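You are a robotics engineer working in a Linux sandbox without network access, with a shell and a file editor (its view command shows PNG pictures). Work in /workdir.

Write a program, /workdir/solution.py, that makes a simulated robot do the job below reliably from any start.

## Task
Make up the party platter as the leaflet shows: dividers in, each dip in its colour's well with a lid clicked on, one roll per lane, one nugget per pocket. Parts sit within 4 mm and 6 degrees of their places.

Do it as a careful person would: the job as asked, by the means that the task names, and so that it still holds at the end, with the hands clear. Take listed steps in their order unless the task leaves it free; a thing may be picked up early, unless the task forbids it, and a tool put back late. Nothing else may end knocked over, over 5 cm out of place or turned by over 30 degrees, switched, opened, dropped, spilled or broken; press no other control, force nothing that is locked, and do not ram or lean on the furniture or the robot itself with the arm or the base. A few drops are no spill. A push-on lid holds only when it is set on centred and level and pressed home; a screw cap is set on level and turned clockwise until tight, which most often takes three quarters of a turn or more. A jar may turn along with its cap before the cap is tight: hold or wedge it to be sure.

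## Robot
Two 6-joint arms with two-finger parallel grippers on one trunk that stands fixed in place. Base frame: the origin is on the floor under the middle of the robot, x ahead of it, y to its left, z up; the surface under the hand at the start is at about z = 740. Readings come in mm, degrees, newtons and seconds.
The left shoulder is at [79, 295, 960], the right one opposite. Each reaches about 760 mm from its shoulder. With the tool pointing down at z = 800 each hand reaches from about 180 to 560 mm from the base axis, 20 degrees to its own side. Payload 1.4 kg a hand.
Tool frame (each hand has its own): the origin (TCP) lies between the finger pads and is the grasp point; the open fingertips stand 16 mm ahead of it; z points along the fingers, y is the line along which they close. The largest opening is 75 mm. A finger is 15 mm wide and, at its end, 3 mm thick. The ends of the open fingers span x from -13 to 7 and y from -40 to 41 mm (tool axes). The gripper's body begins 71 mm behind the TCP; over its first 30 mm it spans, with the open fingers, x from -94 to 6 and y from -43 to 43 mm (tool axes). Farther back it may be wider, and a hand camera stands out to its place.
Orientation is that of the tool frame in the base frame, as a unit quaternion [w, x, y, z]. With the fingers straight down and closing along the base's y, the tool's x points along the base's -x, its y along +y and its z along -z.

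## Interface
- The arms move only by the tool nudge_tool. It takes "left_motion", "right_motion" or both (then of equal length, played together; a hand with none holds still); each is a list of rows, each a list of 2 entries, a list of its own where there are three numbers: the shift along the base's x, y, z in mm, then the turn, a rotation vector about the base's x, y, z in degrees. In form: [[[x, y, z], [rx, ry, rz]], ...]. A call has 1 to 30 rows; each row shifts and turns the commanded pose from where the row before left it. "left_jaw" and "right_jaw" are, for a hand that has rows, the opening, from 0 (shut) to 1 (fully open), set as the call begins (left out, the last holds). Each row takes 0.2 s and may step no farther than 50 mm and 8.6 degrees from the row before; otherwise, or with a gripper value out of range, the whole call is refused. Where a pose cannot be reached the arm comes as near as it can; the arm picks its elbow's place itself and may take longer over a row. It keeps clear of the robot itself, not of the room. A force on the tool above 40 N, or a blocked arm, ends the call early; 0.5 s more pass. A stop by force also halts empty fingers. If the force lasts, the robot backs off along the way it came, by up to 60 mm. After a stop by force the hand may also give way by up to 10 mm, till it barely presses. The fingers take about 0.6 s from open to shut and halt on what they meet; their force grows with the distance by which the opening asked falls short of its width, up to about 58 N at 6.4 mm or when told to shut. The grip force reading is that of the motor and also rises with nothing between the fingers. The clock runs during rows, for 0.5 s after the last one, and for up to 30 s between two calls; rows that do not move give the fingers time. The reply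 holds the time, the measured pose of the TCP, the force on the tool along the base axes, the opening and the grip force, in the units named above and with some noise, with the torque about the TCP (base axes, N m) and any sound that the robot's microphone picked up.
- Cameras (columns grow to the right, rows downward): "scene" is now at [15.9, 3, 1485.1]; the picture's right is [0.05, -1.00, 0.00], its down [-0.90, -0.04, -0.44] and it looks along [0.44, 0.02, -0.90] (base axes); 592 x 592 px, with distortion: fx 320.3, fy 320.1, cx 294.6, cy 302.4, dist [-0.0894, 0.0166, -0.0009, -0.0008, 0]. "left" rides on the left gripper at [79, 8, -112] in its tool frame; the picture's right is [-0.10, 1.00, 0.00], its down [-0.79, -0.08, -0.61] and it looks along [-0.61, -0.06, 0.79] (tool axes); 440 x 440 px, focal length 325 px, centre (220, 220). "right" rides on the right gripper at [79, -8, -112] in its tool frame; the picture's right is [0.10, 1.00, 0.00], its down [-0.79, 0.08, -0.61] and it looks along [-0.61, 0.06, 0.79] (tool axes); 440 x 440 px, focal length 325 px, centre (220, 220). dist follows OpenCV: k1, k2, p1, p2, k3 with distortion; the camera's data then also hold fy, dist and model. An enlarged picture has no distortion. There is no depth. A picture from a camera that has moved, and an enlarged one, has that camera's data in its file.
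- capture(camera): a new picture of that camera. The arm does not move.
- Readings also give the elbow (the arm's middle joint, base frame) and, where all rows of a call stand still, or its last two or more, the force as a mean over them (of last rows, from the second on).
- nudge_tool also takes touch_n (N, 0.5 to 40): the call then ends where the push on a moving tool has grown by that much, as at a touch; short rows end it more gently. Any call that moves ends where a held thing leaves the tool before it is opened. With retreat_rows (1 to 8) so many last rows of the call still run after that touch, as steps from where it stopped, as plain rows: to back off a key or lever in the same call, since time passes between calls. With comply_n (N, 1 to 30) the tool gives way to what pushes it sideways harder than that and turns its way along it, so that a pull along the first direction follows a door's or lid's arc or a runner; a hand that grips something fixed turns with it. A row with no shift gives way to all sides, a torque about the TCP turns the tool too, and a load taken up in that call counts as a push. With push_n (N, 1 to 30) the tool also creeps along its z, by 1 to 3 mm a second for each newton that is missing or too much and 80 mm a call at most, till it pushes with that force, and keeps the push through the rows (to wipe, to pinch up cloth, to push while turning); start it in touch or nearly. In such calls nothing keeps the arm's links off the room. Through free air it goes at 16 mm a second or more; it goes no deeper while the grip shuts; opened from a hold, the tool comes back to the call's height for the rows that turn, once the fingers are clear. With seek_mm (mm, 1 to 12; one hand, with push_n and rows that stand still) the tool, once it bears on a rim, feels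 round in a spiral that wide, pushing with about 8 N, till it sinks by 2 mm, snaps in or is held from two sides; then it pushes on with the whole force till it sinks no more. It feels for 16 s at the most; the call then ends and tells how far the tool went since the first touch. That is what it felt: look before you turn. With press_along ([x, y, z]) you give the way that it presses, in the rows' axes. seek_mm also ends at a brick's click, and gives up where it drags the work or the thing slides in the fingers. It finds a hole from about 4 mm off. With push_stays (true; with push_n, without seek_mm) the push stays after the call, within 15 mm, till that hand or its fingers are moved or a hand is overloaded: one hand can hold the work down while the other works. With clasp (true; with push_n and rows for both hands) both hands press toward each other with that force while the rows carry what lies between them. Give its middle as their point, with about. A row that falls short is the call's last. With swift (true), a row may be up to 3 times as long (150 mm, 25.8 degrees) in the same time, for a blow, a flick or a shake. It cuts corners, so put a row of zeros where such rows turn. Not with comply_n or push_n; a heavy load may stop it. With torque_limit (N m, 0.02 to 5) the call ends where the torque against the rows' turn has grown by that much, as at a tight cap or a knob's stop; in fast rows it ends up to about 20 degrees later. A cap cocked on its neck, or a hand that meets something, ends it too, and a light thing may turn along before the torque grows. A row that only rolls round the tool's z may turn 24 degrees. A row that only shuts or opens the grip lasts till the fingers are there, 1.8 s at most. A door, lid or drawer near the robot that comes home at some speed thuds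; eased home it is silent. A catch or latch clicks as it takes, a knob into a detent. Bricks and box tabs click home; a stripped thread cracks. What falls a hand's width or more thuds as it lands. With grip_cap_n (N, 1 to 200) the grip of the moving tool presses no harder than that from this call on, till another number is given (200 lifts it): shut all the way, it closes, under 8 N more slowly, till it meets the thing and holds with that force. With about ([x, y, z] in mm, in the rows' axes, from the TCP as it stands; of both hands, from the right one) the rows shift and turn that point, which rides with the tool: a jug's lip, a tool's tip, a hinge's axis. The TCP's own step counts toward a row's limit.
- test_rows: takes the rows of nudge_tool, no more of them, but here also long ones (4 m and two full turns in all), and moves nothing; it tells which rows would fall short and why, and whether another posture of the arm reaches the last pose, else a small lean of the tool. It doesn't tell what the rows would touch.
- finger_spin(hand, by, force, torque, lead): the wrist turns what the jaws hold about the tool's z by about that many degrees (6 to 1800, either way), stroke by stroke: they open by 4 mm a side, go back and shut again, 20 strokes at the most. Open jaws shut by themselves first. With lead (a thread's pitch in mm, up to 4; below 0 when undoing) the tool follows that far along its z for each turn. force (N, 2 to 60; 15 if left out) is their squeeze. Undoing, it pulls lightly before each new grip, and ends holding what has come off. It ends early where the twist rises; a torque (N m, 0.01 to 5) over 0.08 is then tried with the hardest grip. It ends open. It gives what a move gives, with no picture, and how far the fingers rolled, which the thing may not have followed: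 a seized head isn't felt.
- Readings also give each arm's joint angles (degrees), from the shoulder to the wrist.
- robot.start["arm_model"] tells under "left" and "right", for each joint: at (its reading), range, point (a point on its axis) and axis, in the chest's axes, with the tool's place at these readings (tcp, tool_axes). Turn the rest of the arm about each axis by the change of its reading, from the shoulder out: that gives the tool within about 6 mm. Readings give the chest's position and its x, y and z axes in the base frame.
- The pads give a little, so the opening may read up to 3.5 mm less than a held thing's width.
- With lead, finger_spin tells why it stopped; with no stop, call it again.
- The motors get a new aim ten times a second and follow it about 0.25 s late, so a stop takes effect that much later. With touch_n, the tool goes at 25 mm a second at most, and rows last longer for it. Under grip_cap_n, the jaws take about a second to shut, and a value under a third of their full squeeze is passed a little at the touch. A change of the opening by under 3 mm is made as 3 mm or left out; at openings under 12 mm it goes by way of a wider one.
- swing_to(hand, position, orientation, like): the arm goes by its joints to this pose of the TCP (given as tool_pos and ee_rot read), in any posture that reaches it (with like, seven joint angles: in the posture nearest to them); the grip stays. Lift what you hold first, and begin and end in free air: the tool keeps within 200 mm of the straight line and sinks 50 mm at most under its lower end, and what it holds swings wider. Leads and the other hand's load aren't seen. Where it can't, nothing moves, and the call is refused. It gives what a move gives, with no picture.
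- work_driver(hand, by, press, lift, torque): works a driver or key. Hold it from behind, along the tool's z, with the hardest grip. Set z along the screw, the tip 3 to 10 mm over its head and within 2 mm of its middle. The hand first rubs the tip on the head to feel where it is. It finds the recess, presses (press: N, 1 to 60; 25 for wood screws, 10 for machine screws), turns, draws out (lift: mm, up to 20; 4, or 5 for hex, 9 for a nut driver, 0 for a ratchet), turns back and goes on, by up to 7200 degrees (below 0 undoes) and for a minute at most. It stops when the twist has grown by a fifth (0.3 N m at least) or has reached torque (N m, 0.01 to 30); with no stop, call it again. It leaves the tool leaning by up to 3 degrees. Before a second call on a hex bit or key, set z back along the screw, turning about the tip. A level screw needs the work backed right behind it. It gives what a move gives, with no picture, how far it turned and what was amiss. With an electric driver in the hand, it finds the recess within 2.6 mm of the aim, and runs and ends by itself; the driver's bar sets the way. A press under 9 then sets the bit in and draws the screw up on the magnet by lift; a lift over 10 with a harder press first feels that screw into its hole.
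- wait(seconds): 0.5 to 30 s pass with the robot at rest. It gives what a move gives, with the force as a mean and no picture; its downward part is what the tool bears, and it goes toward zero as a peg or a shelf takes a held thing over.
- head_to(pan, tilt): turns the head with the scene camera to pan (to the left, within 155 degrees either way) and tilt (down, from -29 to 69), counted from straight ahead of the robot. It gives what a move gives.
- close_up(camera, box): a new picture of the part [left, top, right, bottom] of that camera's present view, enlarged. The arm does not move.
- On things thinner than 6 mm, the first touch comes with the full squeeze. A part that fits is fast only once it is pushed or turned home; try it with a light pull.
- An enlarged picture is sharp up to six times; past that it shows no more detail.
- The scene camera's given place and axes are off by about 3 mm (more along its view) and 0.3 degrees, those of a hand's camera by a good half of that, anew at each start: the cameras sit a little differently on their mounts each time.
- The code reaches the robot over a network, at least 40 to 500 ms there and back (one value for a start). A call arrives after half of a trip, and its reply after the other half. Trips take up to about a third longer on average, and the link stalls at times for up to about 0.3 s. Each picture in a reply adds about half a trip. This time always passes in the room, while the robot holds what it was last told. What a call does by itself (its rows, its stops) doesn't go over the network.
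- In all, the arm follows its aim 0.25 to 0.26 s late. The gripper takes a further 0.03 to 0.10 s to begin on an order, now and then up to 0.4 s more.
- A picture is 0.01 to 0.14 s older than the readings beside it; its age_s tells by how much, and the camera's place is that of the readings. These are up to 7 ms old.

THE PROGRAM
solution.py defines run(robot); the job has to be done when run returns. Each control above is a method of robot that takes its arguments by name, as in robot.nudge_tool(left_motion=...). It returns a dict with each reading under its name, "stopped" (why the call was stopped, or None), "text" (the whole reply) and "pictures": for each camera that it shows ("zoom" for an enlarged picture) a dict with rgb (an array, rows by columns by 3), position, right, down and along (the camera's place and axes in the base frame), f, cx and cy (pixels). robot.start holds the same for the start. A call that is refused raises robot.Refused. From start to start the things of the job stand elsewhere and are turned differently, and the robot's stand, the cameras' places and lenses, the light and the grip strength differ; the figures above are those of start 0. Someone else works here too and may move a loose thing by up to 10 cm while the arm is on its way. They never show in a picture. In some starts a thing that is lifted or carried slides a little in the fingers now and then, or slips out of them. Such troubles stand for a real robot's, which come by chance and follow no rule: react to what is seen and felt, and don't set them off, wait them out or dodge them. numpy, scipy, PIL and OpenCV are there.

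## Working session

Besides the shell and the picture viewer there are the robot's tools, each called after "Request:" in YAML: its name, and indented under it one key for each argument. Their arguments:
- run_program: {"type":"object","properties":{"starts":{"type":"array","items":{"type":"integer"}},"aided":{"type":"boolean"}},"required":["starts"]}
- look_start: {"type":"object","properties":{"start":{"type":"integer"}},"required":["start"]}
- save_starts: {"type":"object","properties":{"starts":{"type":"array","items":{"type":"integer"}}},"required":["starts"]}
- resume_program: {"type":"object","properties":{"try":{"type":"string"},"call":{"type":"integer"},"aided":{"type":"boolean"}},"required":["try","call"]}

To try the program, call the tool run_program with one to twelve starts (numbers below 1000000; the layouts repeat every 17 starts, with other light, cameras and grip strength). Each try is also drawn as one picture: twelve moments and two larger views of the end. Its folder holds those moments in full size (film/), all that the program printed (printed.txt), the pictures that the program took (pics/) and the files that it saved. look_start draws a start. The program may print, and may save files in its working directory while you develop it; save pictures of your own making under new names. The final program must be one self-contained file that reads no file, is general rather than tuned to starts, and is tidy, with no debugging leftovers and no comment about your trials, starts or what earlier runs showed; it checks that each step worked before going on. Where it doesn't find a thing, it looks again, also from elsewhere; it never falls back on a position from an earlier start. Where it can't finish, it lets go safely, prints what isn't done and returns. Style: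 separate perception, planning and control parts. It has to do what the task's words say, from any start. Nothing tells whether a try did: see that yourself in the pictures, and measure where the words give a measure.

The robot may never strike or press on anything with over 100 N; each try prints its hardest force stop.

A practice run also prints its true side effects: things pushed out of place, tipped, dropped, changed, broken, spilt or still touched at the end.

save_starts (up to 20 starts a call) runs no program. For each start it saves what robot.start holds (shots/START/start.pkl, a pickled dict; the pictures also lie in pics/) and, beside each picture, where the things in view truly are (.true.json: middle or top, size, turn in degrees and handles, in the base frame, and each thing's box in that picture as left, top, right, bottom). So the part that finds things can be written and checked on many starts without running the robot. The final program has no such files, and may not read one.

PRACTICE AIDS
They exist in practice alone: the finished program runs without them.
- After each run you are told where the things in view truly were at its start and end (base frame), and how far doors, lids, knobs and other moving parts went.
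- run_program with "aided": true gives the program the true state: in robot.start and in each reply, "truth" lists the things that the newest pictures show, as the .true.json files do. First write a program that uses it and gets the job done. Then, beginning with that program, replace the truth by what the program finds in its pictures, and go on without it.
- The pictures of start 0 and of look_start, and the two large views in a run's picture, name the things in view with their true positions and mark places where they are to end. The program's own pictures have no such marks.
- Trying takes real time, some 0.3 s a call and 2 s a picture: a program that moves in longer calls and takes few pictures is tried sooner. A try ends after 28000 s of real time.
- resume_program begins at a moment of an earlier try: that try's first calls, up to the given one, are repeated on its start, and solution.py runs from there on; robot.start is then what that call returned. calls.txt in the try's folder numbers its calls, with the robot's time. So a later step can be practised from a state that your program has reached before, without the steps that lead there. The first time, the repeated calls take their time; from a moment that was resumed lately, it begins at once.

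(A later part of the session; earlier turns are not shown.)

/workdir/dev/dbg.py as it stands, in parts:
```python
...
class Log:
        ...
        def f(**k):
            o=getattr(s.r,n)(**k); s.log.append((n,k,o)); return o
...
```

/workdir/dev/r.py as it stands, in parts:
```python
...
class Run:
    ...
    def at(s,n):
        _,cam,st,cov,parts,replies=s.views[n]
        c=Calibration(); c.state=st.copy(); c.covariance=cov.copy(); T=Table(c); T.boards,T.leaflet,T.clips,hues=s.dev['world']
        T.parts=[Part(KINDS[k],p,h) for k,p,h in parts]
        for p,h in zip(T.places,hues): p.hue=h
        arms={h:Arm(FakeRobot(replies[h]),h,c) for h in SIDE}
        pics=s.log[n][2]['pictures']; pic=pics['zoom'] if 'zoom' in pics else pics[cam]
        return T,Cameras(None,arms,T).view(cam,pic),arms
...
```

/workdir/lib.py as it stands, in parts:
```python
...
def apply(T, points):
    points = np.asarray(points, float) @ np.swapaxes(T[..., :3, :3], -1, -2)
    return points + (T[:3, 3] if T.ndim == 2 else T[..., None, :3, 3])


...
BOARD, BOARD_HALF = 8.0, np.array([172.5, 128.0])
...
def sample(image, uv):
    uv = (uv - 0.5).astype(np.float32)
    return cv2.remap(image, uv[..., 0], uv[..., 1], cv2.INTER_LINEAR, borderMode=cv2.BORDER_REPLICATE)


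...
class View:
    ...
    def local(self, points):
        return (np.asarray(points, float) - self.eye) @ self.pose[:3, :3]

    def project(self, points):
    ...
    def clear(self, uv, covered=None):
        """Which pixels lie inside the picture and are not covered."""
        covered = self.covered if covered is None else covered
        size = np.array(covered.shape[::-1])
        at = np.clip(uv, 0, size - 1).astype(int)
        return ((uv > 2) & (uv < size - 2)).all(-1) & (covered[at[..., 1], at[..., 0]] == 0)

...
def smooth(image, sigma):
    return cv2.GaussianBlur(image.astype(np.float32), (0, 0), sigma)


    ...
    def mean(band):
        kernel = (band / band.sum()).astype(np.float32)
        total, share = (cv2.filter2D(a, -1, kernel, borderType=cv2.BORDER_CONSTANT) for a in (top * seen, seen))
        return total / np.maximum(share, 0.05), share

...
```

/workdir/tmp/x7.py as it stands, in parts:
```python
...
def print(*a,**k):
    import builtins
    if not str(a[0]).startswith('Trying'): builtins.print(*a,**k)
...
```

View /workdir/tmp/a.png

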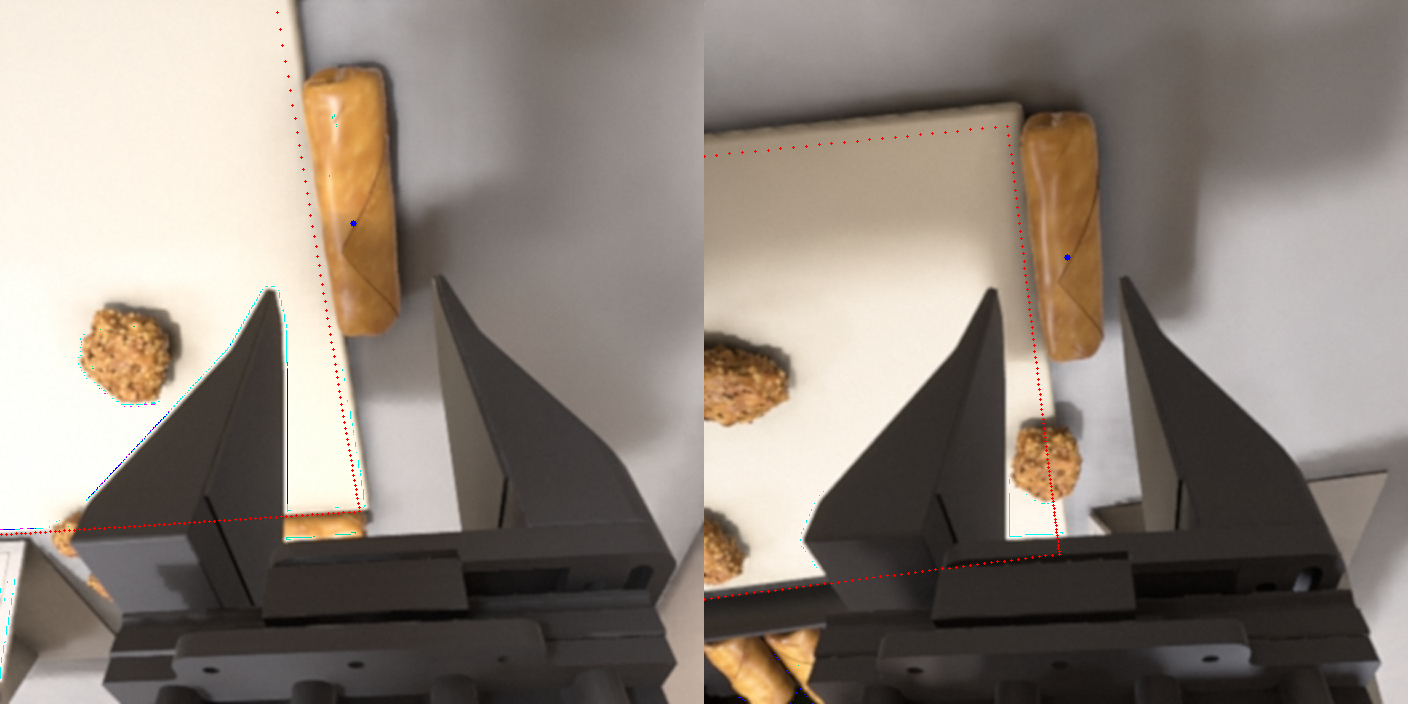

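```bash
cd /workdir/dev; cat > y5.py <<'E'
from r import *
import glob
np.set_printoptions(precision=1,suppress=True,linewidth=200)
offs=np.arange(-12,12.1,.5)
for d in sorted(glob.glob('/workdir/runs/%s*'%sys.argv[1])):
    R=Run(d.split('/')[-1]); out={}
    for n in sorted(R.views)[10::2]:
        T,v,arms=R.at(n)
        g=smooth(np.log(v.rgb.astype(np.float32).mean(2)+10),0.7)
        for bi,b in enumerate(T.boards):
            for name,ax,s in (('-x',0,-1),('+x',0,1),('-y',1,-1),('+y',1,1)):
                t=np.linspace(-.9,.9,40)*BOARD_HALF[1-ax]; P=np.zeros((40,len(offs),3)); P[...,2]=BOARD-.5
                P[...,1-ax]=t[:,None]; P[...,ax]=s*(BOARD_HALF[ax]+offs)
                W=apply(b,P.reshape(-1,3)); ok=(v.local(W)[:,2]>60)&(v.local(W)[:,2]<(400 if v.camera!='scene' else 2000))
                uv=v.project(W); ok&=v.clear(uv); ok=ok.reshape(40,-1).all(1)
                if ok.sum()<8: continue
                nrm=b[:3,ax]*s; facing=(v.eye-W.mean(0))@nrm>0
                prof=np.median(abs(np.gradient(sample(g,uv.reshape(40,-1,2))[ok],axis=1)),0)
                if prof.max()>0.01 and not facing: out.setdefault((bi,name,v.camera=='scene'),[]).append(offs[prof.argmax()])
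    print(d[-7:],'  '.join('%d%s%s %.1f(%d)'%(k[0],k[1],'s' if k[2] else 'h',np.median(x),len(x)) for k,x in sorted(out.items())))
E
python3 y5.py 035
```

```text
start62 0+xh -8.0(5)  0+xs 1.0(3)  0+yh 4.0(3)  0+ys 0.5(3)  0-xh 1.0(1)  0-yh 4.0(5)  1+xh -4.0(2)  1+xs -3.0(5)  1+yh -0.5(1)  1-xh 2.8(2)  1-yh -9.0(1)  1-ys 0.5(6)
start63 0+xh -2.5(2)  0+xs 1.5(3)  0+yh 0.2(2)  0+ys 0.5(3)  0-xh -0.5(3)  0-yh 0.0(5)  1+xs 0.0(5)  1-xh 3.0(1)  1-yh -1.2(2)  1-ys 1.2(6)
start64 0+xh -0.5(4)  0+xs 1.0(2)  0+yh 4.5(3)  0+ys 1.5(2)  0-xh 1.0(1)  0-yh 5.2(2)  1+xh -0.2(2)  1+xs 0.2(6)  1+yh 5.5(2)  1-yh -3.0(3)  1-ys 1.0(7)
start65 0+xh -1.0(7)  0+xs -0.5(17)  0+yh 4.5(6)  0+ys 0.5(7)  0-xh 0.0(7)  0-yh -5.5(3)  1+xh 1.0(6)  1+xs 0.0(7)  1+yh -1.0(1)  1-xh 5.2(2)  1-yh 1.0(2)  1-ys 1.2(10)
start66 0+xh 2.0(4)  0+xs 3.0(6)  0+yh -5.5(3)  0+ys 0.5(6)  0-xh -2.5(3)  0-yh 1.5(8)  1+xh 1.0(3)  1+xs 0.5(3)  1+yh -0.5(3)  1-yh -6.5(2)  1-ys 6.5(3)
start67 0+xh 1.5(1)  0+xs 0.0(3)  0+yh 1.5(1)  0+ys 1.0(3)  0-xh 0.0(2)  0-yh 0.8(6)  1+xh -2.0(3)  1+xs -1.5(6)  1-yh -1.0(1)  1-ys 0.5(7)
start68 0+xh 2.8(4)  0+xs 0.0(8)  0+yh 5.0(5)  0+ys 1.0(8)  0-xh 1.0(7)  0-yh -6.5(5)  1+xh -1.5(3)  1+xs 0.5(3)  1+yh -1.0(1)  1-xh 0.0(2)  1-yh -1.0(1)  1-ys 1.8(4)
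start71 0+xh -1.0(3)  0+xs 0.0(6)  0+yh 1.5(3)  0+ys 0.5(6)  0-xh -0.5(3)  0-yh -0.5(13)  1+xh -4.5(8)  1+xs -0.5(9)  1+yh -0.5(2)  1-yh -6.0(3)  1-ys 2.0(6)
start75 0+xh -0.2(2)  0+xs 0.0(4)  0+yh -4.2(4)  0+ys 0.0(4)  0-xh 1.5(5)  0-yh -4.5(1)  1+xh 0.5(6)  1+xs 0.5(5)  1-yh -3.0(2)  1-ys 1.5(6)
start76 0+xh 2.0(1)  0+xs -0.5(7)  0+yh 5.0(1)  0+ys 0.0(7)  0-xh -1.8(4)  0-yh 0.2(6)  1+xh 0.5(3)  1+xs 1.0(4)  1+yh 12.0(3)  1-yh 0.0(1)  1-ys 1.5(5)
```

```bash
cd /workdir; wc -l src/*; cat src/85_handling*
```

```text
   137 src/10_geometry.py
   117 src/20_robot.py
   124 src/30_parts.py
   259 src/40_views.py
   159 src/50_platter.py
   178 src/55_sight.py
    30 src/57_furniture.py
   255 src/60_table.py
    44 src/65_cameras.py
   152 src/70_room.py
   257 src/75_moves.py
   145 src/80_arm.py
   288 src/85_handling.py
   208 src/90_job.py
  2353 total
# ======================================================================================
# Control: taking, putting and pressing
# ======================================================================================

PARKED = np.array([-38.0, -8, 97, 72, 90, 0])


@dataclass
class Load:
    """A part in a hand."""
    move: Move
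    taken: np.ndarray          # the part in the tool's frame, as it was gripped
    held: np.ndarray           # the same, as last seen
    origin: np.ndarray         # where it was taken from
    gap: float
    goal: np.ndarray           # in the frame of the platter, if it lies on that
    attempts: int = 0


class Hands:
    """Carries out single moves, one arm at a time, and checks each against the cameras and the readings."""
    SETTLE = 6                 # rows that it takes a hand to stand quite still
    GROPING = np.array([(0, 0, 0), (1.5, 0, 0), (0, 1.2, 0), (0, -1.2, 0), (-1.5, 0, 0), (0, 0, 0), (3, 0, 0), (-3, 0, 0)])

    def __init__(self, arms, table, cameras):
        self.arms, self.table, self.cameras = arms, table, cameras
        self.load = None

    def other(self, arm):
        return next(other for other in self.arms.values() if other is not arm)

    # ---- through free air

    def outline(self, arm, gap):
        """Points of a hand and of what it holds, in the tool's frame."""
        points = hand_points(gap, gap)
        if self.load and self.load.move.hand == arm.hand:
            half = self.load.move.part.kind.half
            points = np.vstack([points, apply(self.load.held, surface(-half, half, 20))])
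        return points

    def rise(self, arm):
        """Lifts a hand clear of the table; an arm that is nearly straight also draws it in."""
        for _ in range(4):
            tool = arm.pose
            lowest = apply(tool, self.outline(arm, arm.gap))[:, 2].min()
            if lowest > CARRY_HEIGHT - 12:
                return
            inward = unit((shoulder(arm.hand) - tool[:3, 3]) * [1, 1, 0])
            lines = [arm.line_to(shifted(hovering(tool, lowest), inward * pull)) for pull in (0, 15, 40)]
            arm.follow(next((line for line in lines if line[:, 2].min() > min(JOINT_LOW[2], arm.joints[2] - 1)), lines[-1]), 7)
        raise Setback(f"the {arm.hand} hand does not come free")

    def go(self, arm, q, gap=None):
        if np.isnan(q).any():
            raise Setback(f"the {arm.hand} arm does not reach")
        self.rise(arm)
        room = Room(self.table, without=self.load.move.part if self.load else None)
        widest = max(arm.gap, gap or 0)
        for stops in ([q], [PARKED * [0.3, 1, 1, 1, 1, 1], q]):
            legs = [route(arm.model, room, start, end, self.outline(arm, widest), widest)
                    for start, end in zip([arm.joints, *stops], stops)]
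            if all(leg is not None for leg in legs):
                return arm.follow(np.vstack(legs), 25 if self.load else 35, gap, self.SETTLE)
        raise Setback(f"the {arm.hand} arm finds no free way")

    def park(self, arm):
        if abs(arm.joints - PARKED).max() > 4:
            self.go(arm, PARKED)

    def travel(self, arm, tool, gap=None):
        self.park(self.other(arm))
        self.go(arm, arm.model.joints(tool), gap)

    def look_at(self, arm, target, yaw, tilt=0.0, distance=280.0):
        """A view of a point from the hand's camera, if the arm finds a pose for it."""
        tool = lookout(arm.model, Room(self.table), target, yaw, tilt, distance)
        if tool is not None:
            self.travel(arm, tool, FULL_GAP)
            return self.cameras.capture(arm.hand)

    def watch(self, arm, target):
        """Puts a hand where it sees a point from its own side and leaves room for the other hand there."""
        room, side = Room(self.table), SIDE[arm.hand]
        room.fence(target[1] - side * 100, side)
        tool = lookout(arm.model, room, target + UP * 30, 90 * side, 10, 380)
        self.go(arm, PARKED if tool is None else arm.model.joints(tool), 0)

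    # ---- the fingers

    def clear_tips(self, arm, narrowest, widest):
        """Lifts a hand a little if its fingertips would scrape the ground between two openings."""
        tips = np.vstack([finger_points(gap, gap + 2) for gap in np.arange(narrowest, widest + 1, 2)])
        for _ in range(2):
            points = apply(arm.pose, tips)
            lack = 0.8 + (self.table.ground(points) - points[:, 2]).max()
            if lack > 0:
                arm.glide(shifted(arm.pose, UP * min(lack + 0.7, 3)), 3)

    def let_go(self, arm, gap):
        """Opens the fingers; where something holds them back, it eases off and tries a little higher."""
        self.clear_tips(arm, arm.gap, gap)
        arm.set_gap(gap)
        if arm.gap < gap - 3:
            arm.set_gap(arm.gap - 1)
            arm.glide(shifted(arm.pose, UP * 4), 3)
            arm.set_gap(gap)
        self.load = None

    # ---- taking

    def approach(self, move, leniency):
        """Brings the hand over a part and looks at it and its neighbours; tells whether it lies as thought."""
        arm, part, before = self.arms[move.hand], move.part, move.part.pose
        above = hovering(part.pose @ move.grip, part.corners[:, 2].min())
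        self.travel(arm, above, move.pick_gap)
        view = self.cameras.capture(arm.hand)
        if view.clear(view.project(part.corners)).mean() < 0.4:
            view = self.look_at(arm, part.centre, 0, -30) or view
            self.travel(arm, above, move.pick_gap)
        if self.table.on_platter(part.pose):
            self.table.sight(view)
        fit = self.table.locate(part, [view], 9)
        if not convincing(part.kind, fit, leniency):
            self.table.forget([part])
            self.table.false_leads.append(part.centre)
            raise Setback(f"the {part.kind.name} is not where it was")
        part.pose = fit.pose
        self.check_neighbours(part, view)
        return norm(difference(part.pose, before)[3:]) < 25

    def check_neighbours(self, part, view):
        doubtful = self.table.review([view], self.table.around(part, 110))
        if doubtful and self.table.review([self.cameras.close_up(part.centre + block([130, 130, 0]))], doubtful):
            raise Setback(f"something near the {part.kind.name} has been moved")

    def take(self, move):
        arm, part, kind = self.arms[move.hand], move.part, move.part.kind
        tool, tips = part.pose @ move.grip, [[0, 0, FINGER_TIP]]
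        above = hovering(tool, part.corners[:, 2].min())
        arm.trim_gap(move.pick_gap)
        entry = part.corners[:, 2].max() - apply(tool, tips)[0, 2]
        if not arm.come_down(tool, way_out(tool), entry, tips, min((move.pick_gap - move.width) / 2 - 1, 2)):
            raise Setback(f"the fingers do not get down beside the {kind.name}")
        leaning = abs(tool[2, 1]) > 0.3      # then the lower finger leaves the ground as it shuts
        self.clear_tips(arm, move.width - kind.give, move.width if leaning else move.pick_gap)
        try:
            arm.shut(kind.grip_force)
            if not (arm.grips and move.width - 8 < arm.gap < move.width + 3):
                raise Setback(f"the fingers missed the {kind.name}")
        except Setback:
            arm.set_gap(move.pick_gap)
            raise
        planned = inverse(move.grip)
        held = changed(planned, difference(inverse(arm.pose) @ part.pose, planned) * [1, 0, 1, 0, 1, 0])
        goal = inverse(self.table.platter) @ move.goal if self.table.on_platter(move.goal) else None
        self.load = Load(move, held, held, arm.pose @ held, arm.gap, goal)
        arm.back_off(shifted(arm.pose, (above - tool)[:3, 3]))

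    def rake(self, move):
        """Draws a part along the table with the backs of the shut fingers."""
        arm, part = self.arms[move.hand], move.part
        tool, pull = part.pose @ move.grip, (move.goal - part.pose)[:3, 3] * [1, 1, 0]
        if not arm.come_down(tool, way_out(tool), 15, [[0, 0, FINGER_TIP]], 1.5):
            raise Setback(f"the fingers do not get down behind the {part.kind.name}")
        arm.glide(shifted(tool, pull), 4)
        part.pose = shifted(part.pose, pull - 4 * unit(pull))
        arm.back_off(hovering(arm.pose, part.corners[:, 2].min()))

    def weigh_up_load(self, views):
        """Measures how the load lies in the hand; tells whether it is still there."""
        load, part, arm = self.load, self.load.move.part, self.arms[self.load.move.hand]
        tool = views[0].pose @ inverse(arm.model.mount)
        part.pose, kind = tool @ load.held, part.kind
        axes = np.kron(np.eye(2), tool[:3, :3])
        shape = squashed(kind, load.held[1, :3], load.move.width - arm.gap - PAD_GIVE) if kind.give else kind
        masks, doubt = [(view, self.table.hiding(view, part)) for view in views], axes @ IN_HAND[kind] @ axes.T
        fit = fit_part(shape, masks, tool @ load.taken, doubt, part.pose, 7)
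        slid = fit_part(shape, masks, fit.pose, 4 * doubt, reach=10)
        if slid.matched > 1.2 * fit.matched and convincing(kind, slid, 0.3):
            fit, load.taken = slid, inverse(tool) @ slid.pose
        if convincing(kind, fit, 0.3):
            part.pose = fit.pose
        load.held = inverse(arm.pose) @ part.pose
        return arm.grips and arm.gap > load.gap - 12

    def check_load(self):
        """Forgets a load that is no longer in the hand."""
        if self.load:
            arm = self.arms[self.load.move.hand]
            arm.call([arm.STILL] * 10)
            if not self.weigh_up_load([self.cameras.capture(arm.hand)]):
                self.table.forget([self.load.move.part])
                self.load = None

    # ---- putting

    def views_of(self, part, arm, on_platter):
        """A hand's view of a part. It sees too little of a divider: the other cameras add to that."""
        own = self.cameras.capture(arm.hand)
        if not on_platter:
            return [own]
        further = [self.cameras.capture(self.other(arm).hand), self.cameras.platter()] if part.kind is DIVIDER else []
        seen = self.table.sight_all([own, *further])
        if not seen and not self.table.sight(self.cameras.platter()):
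            raise Setback("the platter is not where it was")
        return [own] + [view for view in seen if view is not own]

    def lower(self, goal):
        """Brings the load down to a pose; tells whether it got there."""
        kind, arm = self.load.move.part.kind, self.arms[self.load.move.hand]
        tool = goal @ inverse(self.load.held)
        ends = apply(self.load.held, [(x * kind.half[0] * (not kind.round), 0, 0) for x in (-1, 1)])
        arm.come_down(tool, way_out(tool), kind.entry, ends, 0.9 if kind is DIVIDER else 1.3)
        if kind is DIVIDER and arm.JAMMED < arm.above(tool) < RING_TOP - FLOOR + 3:
            arm.feel_in()
        self.table.calibration.loosen_platter(0.25, 0.06)
        return arm.above(tool) < arm.JAMMED + 3 * kind.food

    def put(self, goal):
        """Sets the load down at a pose and draws the hand back."""
        load, part, arm = self.load, self.load.move.part, self.arms[self.load.move.hand]
        relative, on_platter = inverse(self.table.platter) @ goal, self.table.on_platter(goal)
        tool = goal @ inverse(load.held)
        lift = (hovering(tool, goal[2, 3] - part.kind.half[2]) - tool)[:3, 3]
        if part.kind is DIVIDER and on_platter:
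            self.watch(self.other(arm), goal[:3, 3])
        else:
            self.park(self.other(arm))
        self.go(arm, arm.model.joints(shifted(tool, lift)))
        arm.heard = ""
        for aside in np.zeros((3, 3)) if part.kind.food else self.GROPING @ rz(heading(tool)).T:
            part.pose = arm.pose @ load.held
            if not self.weigh_up_load(self.views_of(part, arm, on_platter)):
                raise Setback(f"the {part.kind.name} slipped out")
            goal = self.table.platter @ relative if on_platter else goal
            if self.lower(shifted(goal, aside)):
                break
            arm.back_off(shifted(goal @ inverse(load.held), lift), self.SETTLE)
        else:
            raise Setback(f"the {part.kind.name} does not go in")
        part.pose = arm.pose @ load.held
        self.let_go(arm, max(load.move.release_gap, arm.gap + 6))
        arm.back_off(shifted(arm.pose, lift), self.SETTLE)

    def check_put(self, move):
        """Sees where a part has come to rest."""
        arm, part, table = self.arms[move.hand], move.part, self.table
        views = self.views_of(part, arm, table.on_platter(part.pose))
        fit = table.locate(part, views, likely=table.resting(CUP, part.pose)[0] if part.kind is CUP else None)
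        if not convincing(part.kind, fit, 0.2):
            raise Setback(f"the {part.kind.name} is not where it was put")
        part.pose = fit.pose
        self.check_neighbours(part, views[0])

    def press(self, lid, hand, tool):
        """Presses a lid home with shut fingertips; tells whether it clicked."""
        arm, above = self.arms[hand], hovering(tool, lid.centre[2])
        self.travel(arm, above, 0)
        arm.heard = ""
        arm.come_down(shifted(tool, UP), UP, 2, [[0, 0, FINGER_TIP]], 2)
        for force in (12, 22, 30):
            if not arm.clicked:
                arm.push_down(force)
        arm.back_off(above)
        self.table.calibration.loosen_platter(0.25, 0.06)
        return arm.clicked

    def leave(self):
        """Sets down whatever is still held, back where it came from, and takes both hands away."""
        if self.load:
            with suppress(Setback):
                self.put(self.load.origin)
        if self.load:
            with suppress(Setback):
                self.set_down_here()
        for arm in self.arms.values():
            with suppress(Setback):
                self.park(arm)

    def set_down_here(self):
        arm = self.arms[self.load.move.hand]
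        foot = apply(arm.pose, self.outline(arm, arm.gap))[:, 2].min()
        with suppress(Setback):
            arm.come_down(shifted(arm.pose, UP * (TABLE - foot)), UP, foot - TABLE, [[0, 0, 0]], np.inf)
        self.let_go(arm, self.load.move.pick_gap)
```

```bash
cd /workdir; cat src/75_moves* src/30_parts*
```

```text
# ======================================================================================
# Planning: grips and moves
# ======================================================================================

class Grips:
    """The ways to hold a kind of part: tool poses in the part's frame, with a cost and a width each.

    The tool's axis passes through the part at a level above its middle and some way along it,
    and the fingertips reach a depth beyond that point. Fingers that lean by more than is safe tend to slip off.
    """

    def __init__(self, kind, levels, depths, yaws, tilts, leans=(0,), alongs=(0,), best_tilt=0, safe_lean=90):
        yaw, tilt, lean, along, level, depth = combinations(yaws, tilts, leans, alongs, levels, depths)
        R = pointing(yaw, tilt, lean)
        self.tools = frame(np.c_[along, 0 * along, level] + R[:, :, 2] * (depth - FINGER_TIP)[:, None], R)
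        self.widths = np.ptp(R[:, :, 1] @ kind.hull.T, axis=1)
        skew = 0 if kind.round else abs(wrap(yaw, 180))
        self.costs = (((tilt - best_tilt) / 25) ** 2 + (lean / 11) ** 2 + (along / (0.35 * kind.half[0])) ** 2
                      + 3 * (1 - depth / depths[0]) ** 2 + level - levels[0]
                      + np.interp(skew, (0, 65, 90), (0, 9, 8)) + 10 * (abs(lean) > safe_lean))


class Rakes:
    """The ways to draw a part along: tool poses in its frame at which the shut fingers slant down over its edge."""
    STANDOFF = 6.5

    def __init__(self, kind, yaws):
        yaw, tilt, lean, side, overlap, pull = combinations(yaws, range(-45, 46, 15), (40, 46, 51, 56), (-1, 1),
                                                            range(7, 23, 3), (60, 36))
        R = pointing(yaw, tilt, lean * side)
        back = R[:, :, 1] * side[:, None]
        way, edge = -unit(back * [1, 1, 0]), kind.hull[(back @ kind.hull.T).argmax(1)]
        touch = way * (way * edge).sum(1, keepdims=True) + UP * edge
        self.tools = frame(touch + back * self.STANDOFF + R[:, :, 2] * (overlap - FINGER_TIP)[:, None], R)
        self.pulls = way * pull[:, None]
        self.costs = (tilt / 30) ** 2 + (lean - 40) / 16 + (22 - overlap) / 3 + (60 - pull) / 10


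ALL_ROUND = range(0, 360, 15)
RAKES = {ROLL: Rakes(ROLL, (0, 180)), NUGGET: Rakes(NUGGET, ALL_ROUND)}
GRIPS = {
    DIVIDER: Grips(DIVIDER, (9,), (10, 6), (0, 180), range(-20, 41, 5), alongs=range(-60, 61, 15), best_tilt=15),
    CUP: Grips(CUP, (13,), (11, 8), ALL_ROUND, range(-20, 46, 5)),
    LID: Grips(LID, (1.5,), (4, 3, 2), ALL_ROUND, range(-20, 36, 5)),
    ROLL: Grips(ROLL, (0,), (7, 5, 3, 1), (0, 180), range(-30, 41, 10), range(-42, 43, 6), range(-30, 31, 15)),
    NUGGET: Grips(NUGGET, (0, 3), (7, 5, 3, 0, -3), ALL_ROUND, (*range(-30, 31, 10), 36, 42, 46, 49, 52),
                  (-20, -14, -7, 0, 7, 14, 20), safe_lean=10),
}

# Each: how much wider than the part the fingers open, the margins beside and under them, and what that costs.
PICK_OPENINGS = ((15, 4, 1.8, 0.0), (9, 2, 1.8, 0.7), (5.5, 1, 0.5, 2.5), (6, 1, -1, 8.0))
RELEASE_OPENINGS = ((9, 3, 2.2, 0.0), (5.5, 2, 2.2, 0.3), (5, 1, 1, 1.8))
STAYING_SHUT = ((0, 4, 3, 0.0), (0, 1, 1, 4.0))


def pick_openings(kind):
    """The fingers shut step by step; on a soft part, a step is to end just after they have met it."""
    return [(JAW_STEP * round(wider / JAW_STEP) + 0.6 if kind.give else wider, *rest) for wider, *rest in PICK_OPENINGS]


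@dataclass
class Move:
    """One pick and place, or one pull with shut fingers."""
    part: Part
    hand: str
    grip: np.ndarray           # the tool in the part's frame
    width: float               # of the part between the fingers; none for a pull
    pick_gap: float
    release_gap: float
    goal: np.ndarray           # where the part is let go
    cost: float
    place: Place = None        # none for a stop on the way

    def rate(self, model, room, pose, openings):
        (cost,), (gap,) = rate_grips(model, room, self.part.kind, pose, self.grip[None], np.array([self.width]), openings)
        return cost, gap


def rate_grips(model, room, kind, pose, grips, widths, openings):
    """For some grips on a part at a pose: what it costs to use each, and how wide to open."""
    if not len(grips):
        return widths, widths
    tools, foot = pose @ grips, apply(pose, kind.hull)[..., 2].min()
    above = hovering(tools, foot)
    between = [shifted(tools, (above - tools)[:, :3, 3] * share) for share in (0.3, 0.6)]
    effort = strain(model, tools, widths.max() + 6)
    for stop in (above, *between):
        able = np.isfinite(effort)
        effort[able] = np.maximum(effort[able], strain(model, stop[able], widths.max() + 6))
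    costs, gaps = np.full(len(tools), np.inf), np.zeros(len(tools))
    for width, (wider, margin, headroom, price) in itertools.product(np.unique(widths.round()), openings):
        left = np.flatnonzero(np.isfinite(effort) & np.isinf(costs) & (widths.round() == width))
        limits = (14, FULL_GAP) if wider else (0, 0)
        points = hand_points(width, np.clip(width + wider, *limits))
        for stop in (tools, *between):
            left = left[room.clearance(stop[left], points, margin) > headroom]
        costs[left], gaps[left] = effort[left] + price, np.clip(widths[left] + wider, *limits)
    return costs, gaps


class Planner:
    """Chooses the next move toward filling some places."""
    EASY, AWKWARD, RELAY = 5.0, 8.0, 2.0
    TIERS = 0, 1, 2.5, 5, 8, 12, np.inf

    def __init__(self, table, setbacks=0):
        self.table, self.setbacks = table, setbacks
        self.models = {hand: table.calibration.arm(hand) for hand in SIDE}
        self.rooms, self.known_picks = {}, {}

    def room(self, part):
        if part not in self.rooms:
            self.rooms[part] = Room(self.table, without=part)
        return self.rooms[part]

    def varied(self, costs):
        """After setbacks, other ways get their turn."""
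        return costs + np.random.default_rng(self.setbacks).random(len(costs)) * min(0.5 * self.setbacks, 4)

    def picks(self, part, pose, hand, tier):
        """The grips of one range of cost that take a part at a pose, with their costs and openings."""
        key = part, pose.tobytes(), hand, tier
        if key not in self.known_picks:
            grips = GRIPS[part.kind]
            own = self.varied(grips.costs)
            chosen = np.flatnonzero((own >= tier[0]) & (own < tier[1]))
            costs, gaps = rate_grips(self.models[hand], self.room(part), part.kind, pose,
                                     grips.tools[chosen], grips.widths[chosen], pick_openings(part.kind))
            self.known_picks[key] = chosen, costs + own[chosen], gaps
        return self.known_picks[key]

    def direct(self, part, start, goal, limit=np.inf):
        """The best single move that takes a part from one pose to another for less than a limit."""
        kind, grips, room, best = part.kind, GRIPS[part.kind], self.room(part), None
        for tier, (hand, model) in itertools.product(zip(self.TIERS, self.TIERS[1:]), self.models.items()):
            if tier[0] >= limit:
                break
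            chosen, pick_costs, pick_gaps = self.picks(part, start, hand, tier)
            for turn, drop in itertools.product(range(0, 360, 30 if kind.round else 180), (0, 1.5, 3) if kind.food else (0,)):
                able = np.flatnonzero(pick_costs < limit)
                end = shifted(goal @ frame(R=rz(turn)), UP * drop)
                tools, widths = grips.tools[chosen[able]], grips.widths[chosen[able]]
                costs, gaps = rate_grips(model, room, kind, end, tools, widths, RELEASE_OPENINGS)
                costs += pick_costs[able] + 0.3 * drop + abs(wrap(heading(end) - heading(start))) / 200
                if costs.min(initial=np.inf) < limit:
                    k, limit = costs.argmin(), costs.min()
                    best = Move(part, hand, tools[k], widths[k], pick_gaps[able[k]], gaps[k], end, limit)
        return best

    def stops(self, part):
        """Free, level spots on the boards where a part can be put down on its way, the handiest first."""
        table, kind, room = self.table, part.kind, self.room(part)
        x, y, yaw = combinations(range(250, 480, 25), range(-450, 460, 25), (0, 90))
        spots = frame(np.c_[x, y, 0 * x + TABLE + BOARD + kind.half[2]], table.platter[:3, :3] @ rz(yaw))
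        under = apply(spots, surface(-kind.half * [1, 1, 0], kind.half * [1, 1, 0], 8))
        level = (room.height(under, 14) < TABLE + BOARD + 1) & (room.height(under, 0) > TABLE + BOARD - 1)
        spots = spots[level.all(1) & (np.linalg.norm(spots[:, :3, 3] - part.centre, axis=1) > 30)]
        order = np.linalg.norm(spots[:, :2, 3] - (330, np.sign(part.centre[1]) * 230), axis=1).argsort()
        return list(spots[order[:15:3]]) if kind is not DIVIDER else []

    def relay(self, part, place, limit):
        """The first of several moves that take a part to a place, with the cost of them all."""
        table, goal, best = self.table, self.table.goal(place), None
        pockets = [table.goal(other) for other in table.places_of(part.kind)
                   if part.kind is NUGGET and other is not place and not table.blocker(other)]
        for stop in pockets + self.stops(part):
            first = self.direct(part, part.pose, stop, limit - self.RELAY)
            if first:
                second = self.direct(part, stop, goal, limit - self.RELAY - first.cost)
                first.cost += self.RELAY + (second.cost if second else 40 + norm(stop[:3, 3] - goal[:3, 3]) / 50)
                if first.cost < limit:
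                    best, limit = first, first.cost
        return best

    def awkward(self, part):
        """Whether a part lies where no hand gets a sound grip on it."""
        tiers = [tier for tier in zip(self.TIERS, self.TIERS[1:]) if tier[0] < self.AWKWARD]
        return not any((self.picks(part, part.pose, hand, tier)[1] < self.AWKWARD).any() for tier in tiers for hand in SIDE)

    def pull(self, part, grips, pulls, own_costs):
        """The best of some pulls on a part with shut fingers; those toward where the hands work well come first."""
        room, half, moves = self.room(part), part.kind.half, []
        swept = apply(part.pose, surface(-half, half, 10)) + pulls[:, None] * np.linspace(0.25, 1, 4)[:, None, None, None]
        free = room.height(swept, 2).max((0, 2)) < self.table.ground(part.corners).max() + 2
        ends = inverse(part.pose) @ shifted(part.pose @ grips, pulls)
        for hand, model in self.models.items():
            handy = unit((shoulder(hand) + [300, 0, 0] - part.centre) * [1, 1, 0])
            costs = np.where(free, self.varied(own_costs) + 10 * (1 - unit(pulls) @ handy), np.inf)
            for tools in (grips, ends):
                able = np.isfinite(costs)
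                costs[able] += rate_grips(model, room, part.kind, part.pose, tools[able], 0 * costs[able], STAYING_SHUT)[0]
            k = costs.argmin()
            if np.isfinite(costs[k]):
                moves.append(Move(part, hand, grips[k], 0, 0, 0, shifted(part.pose, pulls[k]), costs[k]))
        return min(moves, key=lambda move: move.cost, default=None)

    def rake(self, part):
        """A pull that draws a piece of food along."""
        rakes = RAKES[part.kind]
        return self.pull(part, rakes.tools, rakes.pulls @ part.pose[:3, :3].T * [1, 1, 0], rakes.costs)

    def topple(self, part):
        """A pull that lays a nugget flat that stands on its edge."""
        way = unit(part.pose[:3, 2] * [-1, -1, 0])
        R = pointing(*combinations(ALL_ROUND, range(-30, 51, 10), (-20, 0, 20)))
        tools = frame(part.centre + 6 * UP - 22 * way - R[:, :, 2] * FINGER_TIP, R)
        costs = 20 * (1 + R[:, 2, 2]) + np.where(R[:, :, 2] @ way < -0.4, np.inf, 0)
        return self.pull(part, inverse(part.pose) @ tools, np.tile(26 * way, (len(R), 1)), costs)

    def aside(self, part):
        return next(filter(None, (self.direct(part, part.pose, stop) for stop in self.stops(part))), None)

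    def fill(self, place):
        table, best = self.table, None
        blocker = table.blocker(place)
        if blocker and not table.suits(blocker, place):
            return self.aside(blocker)
        kept = [table.occupant(other) for other in table.places[:table.places.index(place)]]
        parts = [blocker] if blocker else [part for part in table.parts if table.suits(part, place) and part not in kept]
        for part in sorted(parts, key=table.settled):
            if not (best and table.settled(part) and best.cost < self.EASY):
                best = self.direct(part, part.pose, table.goal(place), best.cost if best else np.inf) or best
        if best:
            best.place = place
        for part in parts if not best or best.cost > self.EASY else ():
            best = self.relay(part, place, best.cost if best else np.inf) or best
        for part in [best.part] if best else parts:
            if part.kind is NUGGET and slant(part.pose) > ON_EDGE:
                best = self.topple(part) or best
            elif part.kind in RAKES and not table.on_platter(part.pose) and self.awkward(part):
                best = self.rake(part) or best
        return best

    def still_reachable(self, move, goal):
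        """Whether a move's grip can put its part down at a pose."""
        return np.isfinite(move.rate(self.models[move.hand], self.room(move.part), goal, RELEASE_OPENINGS)[0])

    def still_possible(self, move):
        """Whether a move's grip suits its part as now seen; sets the opening anew."""
        openings = pick_openings(move.part.kind) if move.width else STAYING_SHUT
        cost, move.pick_gap = move.rate(self.models[move.hand], self.room(move.part), move.part.pose, openings)
        return np.isfinite(cost)

    def press(self, lid):
        """The hand and the tool pose that put shut fingertips on the middle of a lid."""
        R = pointing(*combinations(ALL_ROUND, range(-20, 36, 5)))
        lowest = np.c_[np.clip(-R[:, 2, 0] * 30, -4, 5), 0 * R[:, 2, 0], 0 * R[:, 2, 0] + FINGER_TIP]
        tools = frame(lid.centre + UP * LID.half[2] - (R @ lowest[..., None])[..., 0], R)
        costs = {hand: strain(model, tools, 0) + strain(model, hovering(tools, lid.centre[2]), 0) + 10 * (1 + R[:, 2, 2])
                 for hand, model in self.models.items()}
        hand = min(costs, key=lambda hand: costs[hand].min())
        return hand, tools[costs[hand].argmin()]

    def next_move(self, places):
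        return next(filter(None, map(self.fill, places)), None)


# ======================================================================================
# The platter and its parts
# ======================================================================================

TABLE = 740.0
BOARD, BOARD_HALF = 8.0, np.array([172.5, 128.0])
BOARD_TOP = block([*BOARD_HALF, 0])[[0, 2, 6, 4]] + UP * BOARD
LEAFLET = np.array([(x, y, z) for y in (-210, 210) for x, z in ((0, 0), (150, 262), (190, 0))], float)

# The platter's frame lies on the table under its middle, with y toward the lanes.
PLATTER_HALF = np.array([125.1, 170.0])
FLOOR, RIB_TOP, RING_TOP, RIM_TOP = 6.0, 11.2, 16.4, 26.6
RING_INNER, RING_OUTER = 22.45, 33.95
WELLS = [(x, 0.0) for x in (78.0, 0.0, -78.0)]
SLOTS = [(0.0, 42.4), (0.0, -42.4)]
LANE_PITCH, RIB_SPAN = 39.45, (62.4, 149.1)
LANES = [(k * LANE_PITCH, 106.0) for k in (2.5, 1.5, 0.5, -0.5, -1.5, -2.5)]
POCKETS = [(x, y) for y in (-136.0, -78.0) for x in (78.0, 0.0, -78.0)]
POCKET_HALF = np.array([31.5, 24.5])


def platter_relief(points):
    """The platter's height at points of its own frame."""
    x, y = points[..., 0], points[..., 1]
    rim = outside_box(points, PLATTER_HALF)
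    low_walls = (abs(wrap(x, LANE_PITCH)) < 1.7) & (y > RIB_SPAN[0]) & (y < RIB_SPAN[1])
    high_walls = abs(abs(y) - SLOTS[0][1]) < 6
    for pocket in POCKETS:
        low_walls |= abs(outside_box(points[..., :2] - pocket, POCKET_HALF)) < 1.7
    for well in WELLS:
        high_walls |= abs(np.hypot(x - well[0], y - well[1]) - (RING_INNER + RING_OUTER) / 2) < 6
    return np.select([rim > 0, rim > -3.2, high_walls, low_walls], [0, RIM_TOP, RING_TOP, RIB_TOP], FLOOR)


@dataclass(frozen=True, eq=False)
class Kind:
    """A sort of part. Its frame lies in its middle, with x along its length and z up."""
    name: str
    count: int
    half: np.ndarray
    hull: np.ndarray
    sole: tuple                # half the length and half the width of what it stands on
    grip_force: float
    entry: float               # how high above its place it meets the place's walls
    near_enough: tuple         # how many mm and degrees from its place it may seem to be
    round: bool = False
    outline: np.ndarray = None     # of a piece of food
    give: float = 0.0          # by how much a soft one may be squeezed in the grip

    @property
    def food(self):
        return self.outline is not None


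def lathe(*rings, count=16):
    return np.vstack([circle(count) * radius + UP * z for radius, z in rings])


def roll_shape(*half_section):
    section = np.vstack([half_section, np.multiply(half_section, (-1, 1))])
    return np.vstack([np.c_[np.full(len(section), x), section * size]
                      for x, size in ((-49.8, 0.74), (-45.1, 1), (45.1, 1), (49.8, 0.74))])


# A roll as the fingers meet it, and as it is seen, with its flanks sagging.
ROLL_HULL = roll_shape((0, 11.4), (6.4, 10.7), (10.6, 8.5), (13.3, 5.1), (14.2, 0), (13.3, -5.1), (10.6, -8.5), (6.4, -10.7), (0, -11.4))
ROLL_OUTLINE = roll_shape((4, 10.4), (10.2, 6.7), (15, -1.5), (14.3, -7), (9, -11.4))

# A nugget as it is seen, crumbs and all.
NUGGET_OUTLINE = np.array([
    [4, 0, 11], [-5.5, 3.5, 11], [1, -7, 10.5], [6.5, 6, 9.5], [-13, -1.5, 11.5], [12, -5.5, 10], [-4.5, 11, 9.5],
    [15, 4, 7.5], [7.5, -13, 9], [6.5, 13, 6.5], [-14.5, -7.5, 9], [0.5, -17.5, 6.5], [16.5, 11.5, 4],
    [-20.5, 4, 4], [18.5, -16, 4.5], [-1, 19.5, 3.5], [-17.5, -15.5, 2], [7.5, -18.5, 3], [10.5, 17, 3],
    [25.5, -9, 3], [-9, 17.5, 2.5], [23, 12.5, -1], [-23.5, 3.5, -3], [6.5, 18.5, 2], [-22, -13, 0], [-24, 0, 1],
    [23.5, -11, -7], [-5, 18, -3], [-15.5, -14.5, -10], [23, 9, -8], [5.5, -19, -2], [-22.5, -6.5, -9],
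    [24, -10, -8.5], [-9.5, 16, -4.5], [-3.5, -16, -8.5], [21.5, 14.5, -7], [-23, 3, -9], [15, -16, -6],
    [-7.5, -12.5, -11.5], [-13, 3.5, -10], [3, 8, -10.5], [7, -1, -11], [-2.5, 2.5, -11]])
NUGGET_HULL = NUGGET_OUTLINE * [0.98, 0.93, 0.96]

DIVIDER = Kind("divider", 2, np.array([120, 2, 19.0]), block([120, 2, 19]), (120, 2), 45, 21, (3.8, 3))
CUP = Kind("dip", 3, np.array([25.5, 25.5, 16]), lathe((20, -16), (25.5, 16), count=32), (20, 20), 10, 10.5, (4, 8), round=True)
LID = Kind("lid", 3, np.array([28.7, 28.7, 4.4]), lathe((28.7, -4.4), (28.7, 4.4)), (28, 28), 10, 6, (2.6, 4), round=True)
ROLL = Kind("roll", 6, np.array([50.3, 14.3, 11.5]), ROLL_HULL, (47, 5), 2.5, 9, (3.0, 4.2), outline=ROLL_OUTLINE, give=4.0)
NUGGET = Kind("nugget", 6, np.array([24.3, 17.8, 11]), NUGGET_HULL, (15, 11), 6.5, 7, (2.5, 4.2), outline=NUGGET_OUTLINE)
SAUCE_RADIUS, SAUCE_LEVEL, CUP_LIP = 23.3, 11.0, (24.2, 25.6)
ON_EDGE = 45.0                                     # a nugget that slants more than this stands on its edge
LID_INNER, LID_OVERLAP = 26.1, 6.0
DIVIDER_RIDGE = 119.4, 2.0, 16.5                   # where a divider's ends and its top edge show
CLIP_RAIL = box((-110, -8, -19), (110, 8, -6))     # holds the clips in which a divider stands at first

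LEAFLET_STEPS = [(DIVIDER, SLOTS), (CUP, WELLS), (LID, WELLS), (ROLL, LANES), (NUGGET, POCKETS)]


@dataclass(eq=False)
class Part:
    kind: Kind
    pose: np.ndarray
    hue: float = 0.0           # of a dip's sauce

    @property
    def centre(self):
        return self.pose[:3, 3]

    @property
    def corners(self):
        return apply(self.pose, self.kind.hull)


@dataclass(eq=False)
class Place:
    """Where the leaflet wants a part, in the platter's frame."""
    kind: Kind
    pose: np.ndarray
    hue: float = 0.0           # of a well's ring
    clicked: bool = False      # the lid at this place has gone home
    balked: bool = False       # it has been pressed in vain
    tries: int = 0

    @classmethod
    def at(cls, kind, spot):
        foot = FLOOR + (2 * CUP.half[2] - LID_OVERLAP if kind is LID else 0)
        return cls(kind, frame((*spot, foot + kind.half[2]), rz(90 if kind is ROLL else 0)))
```

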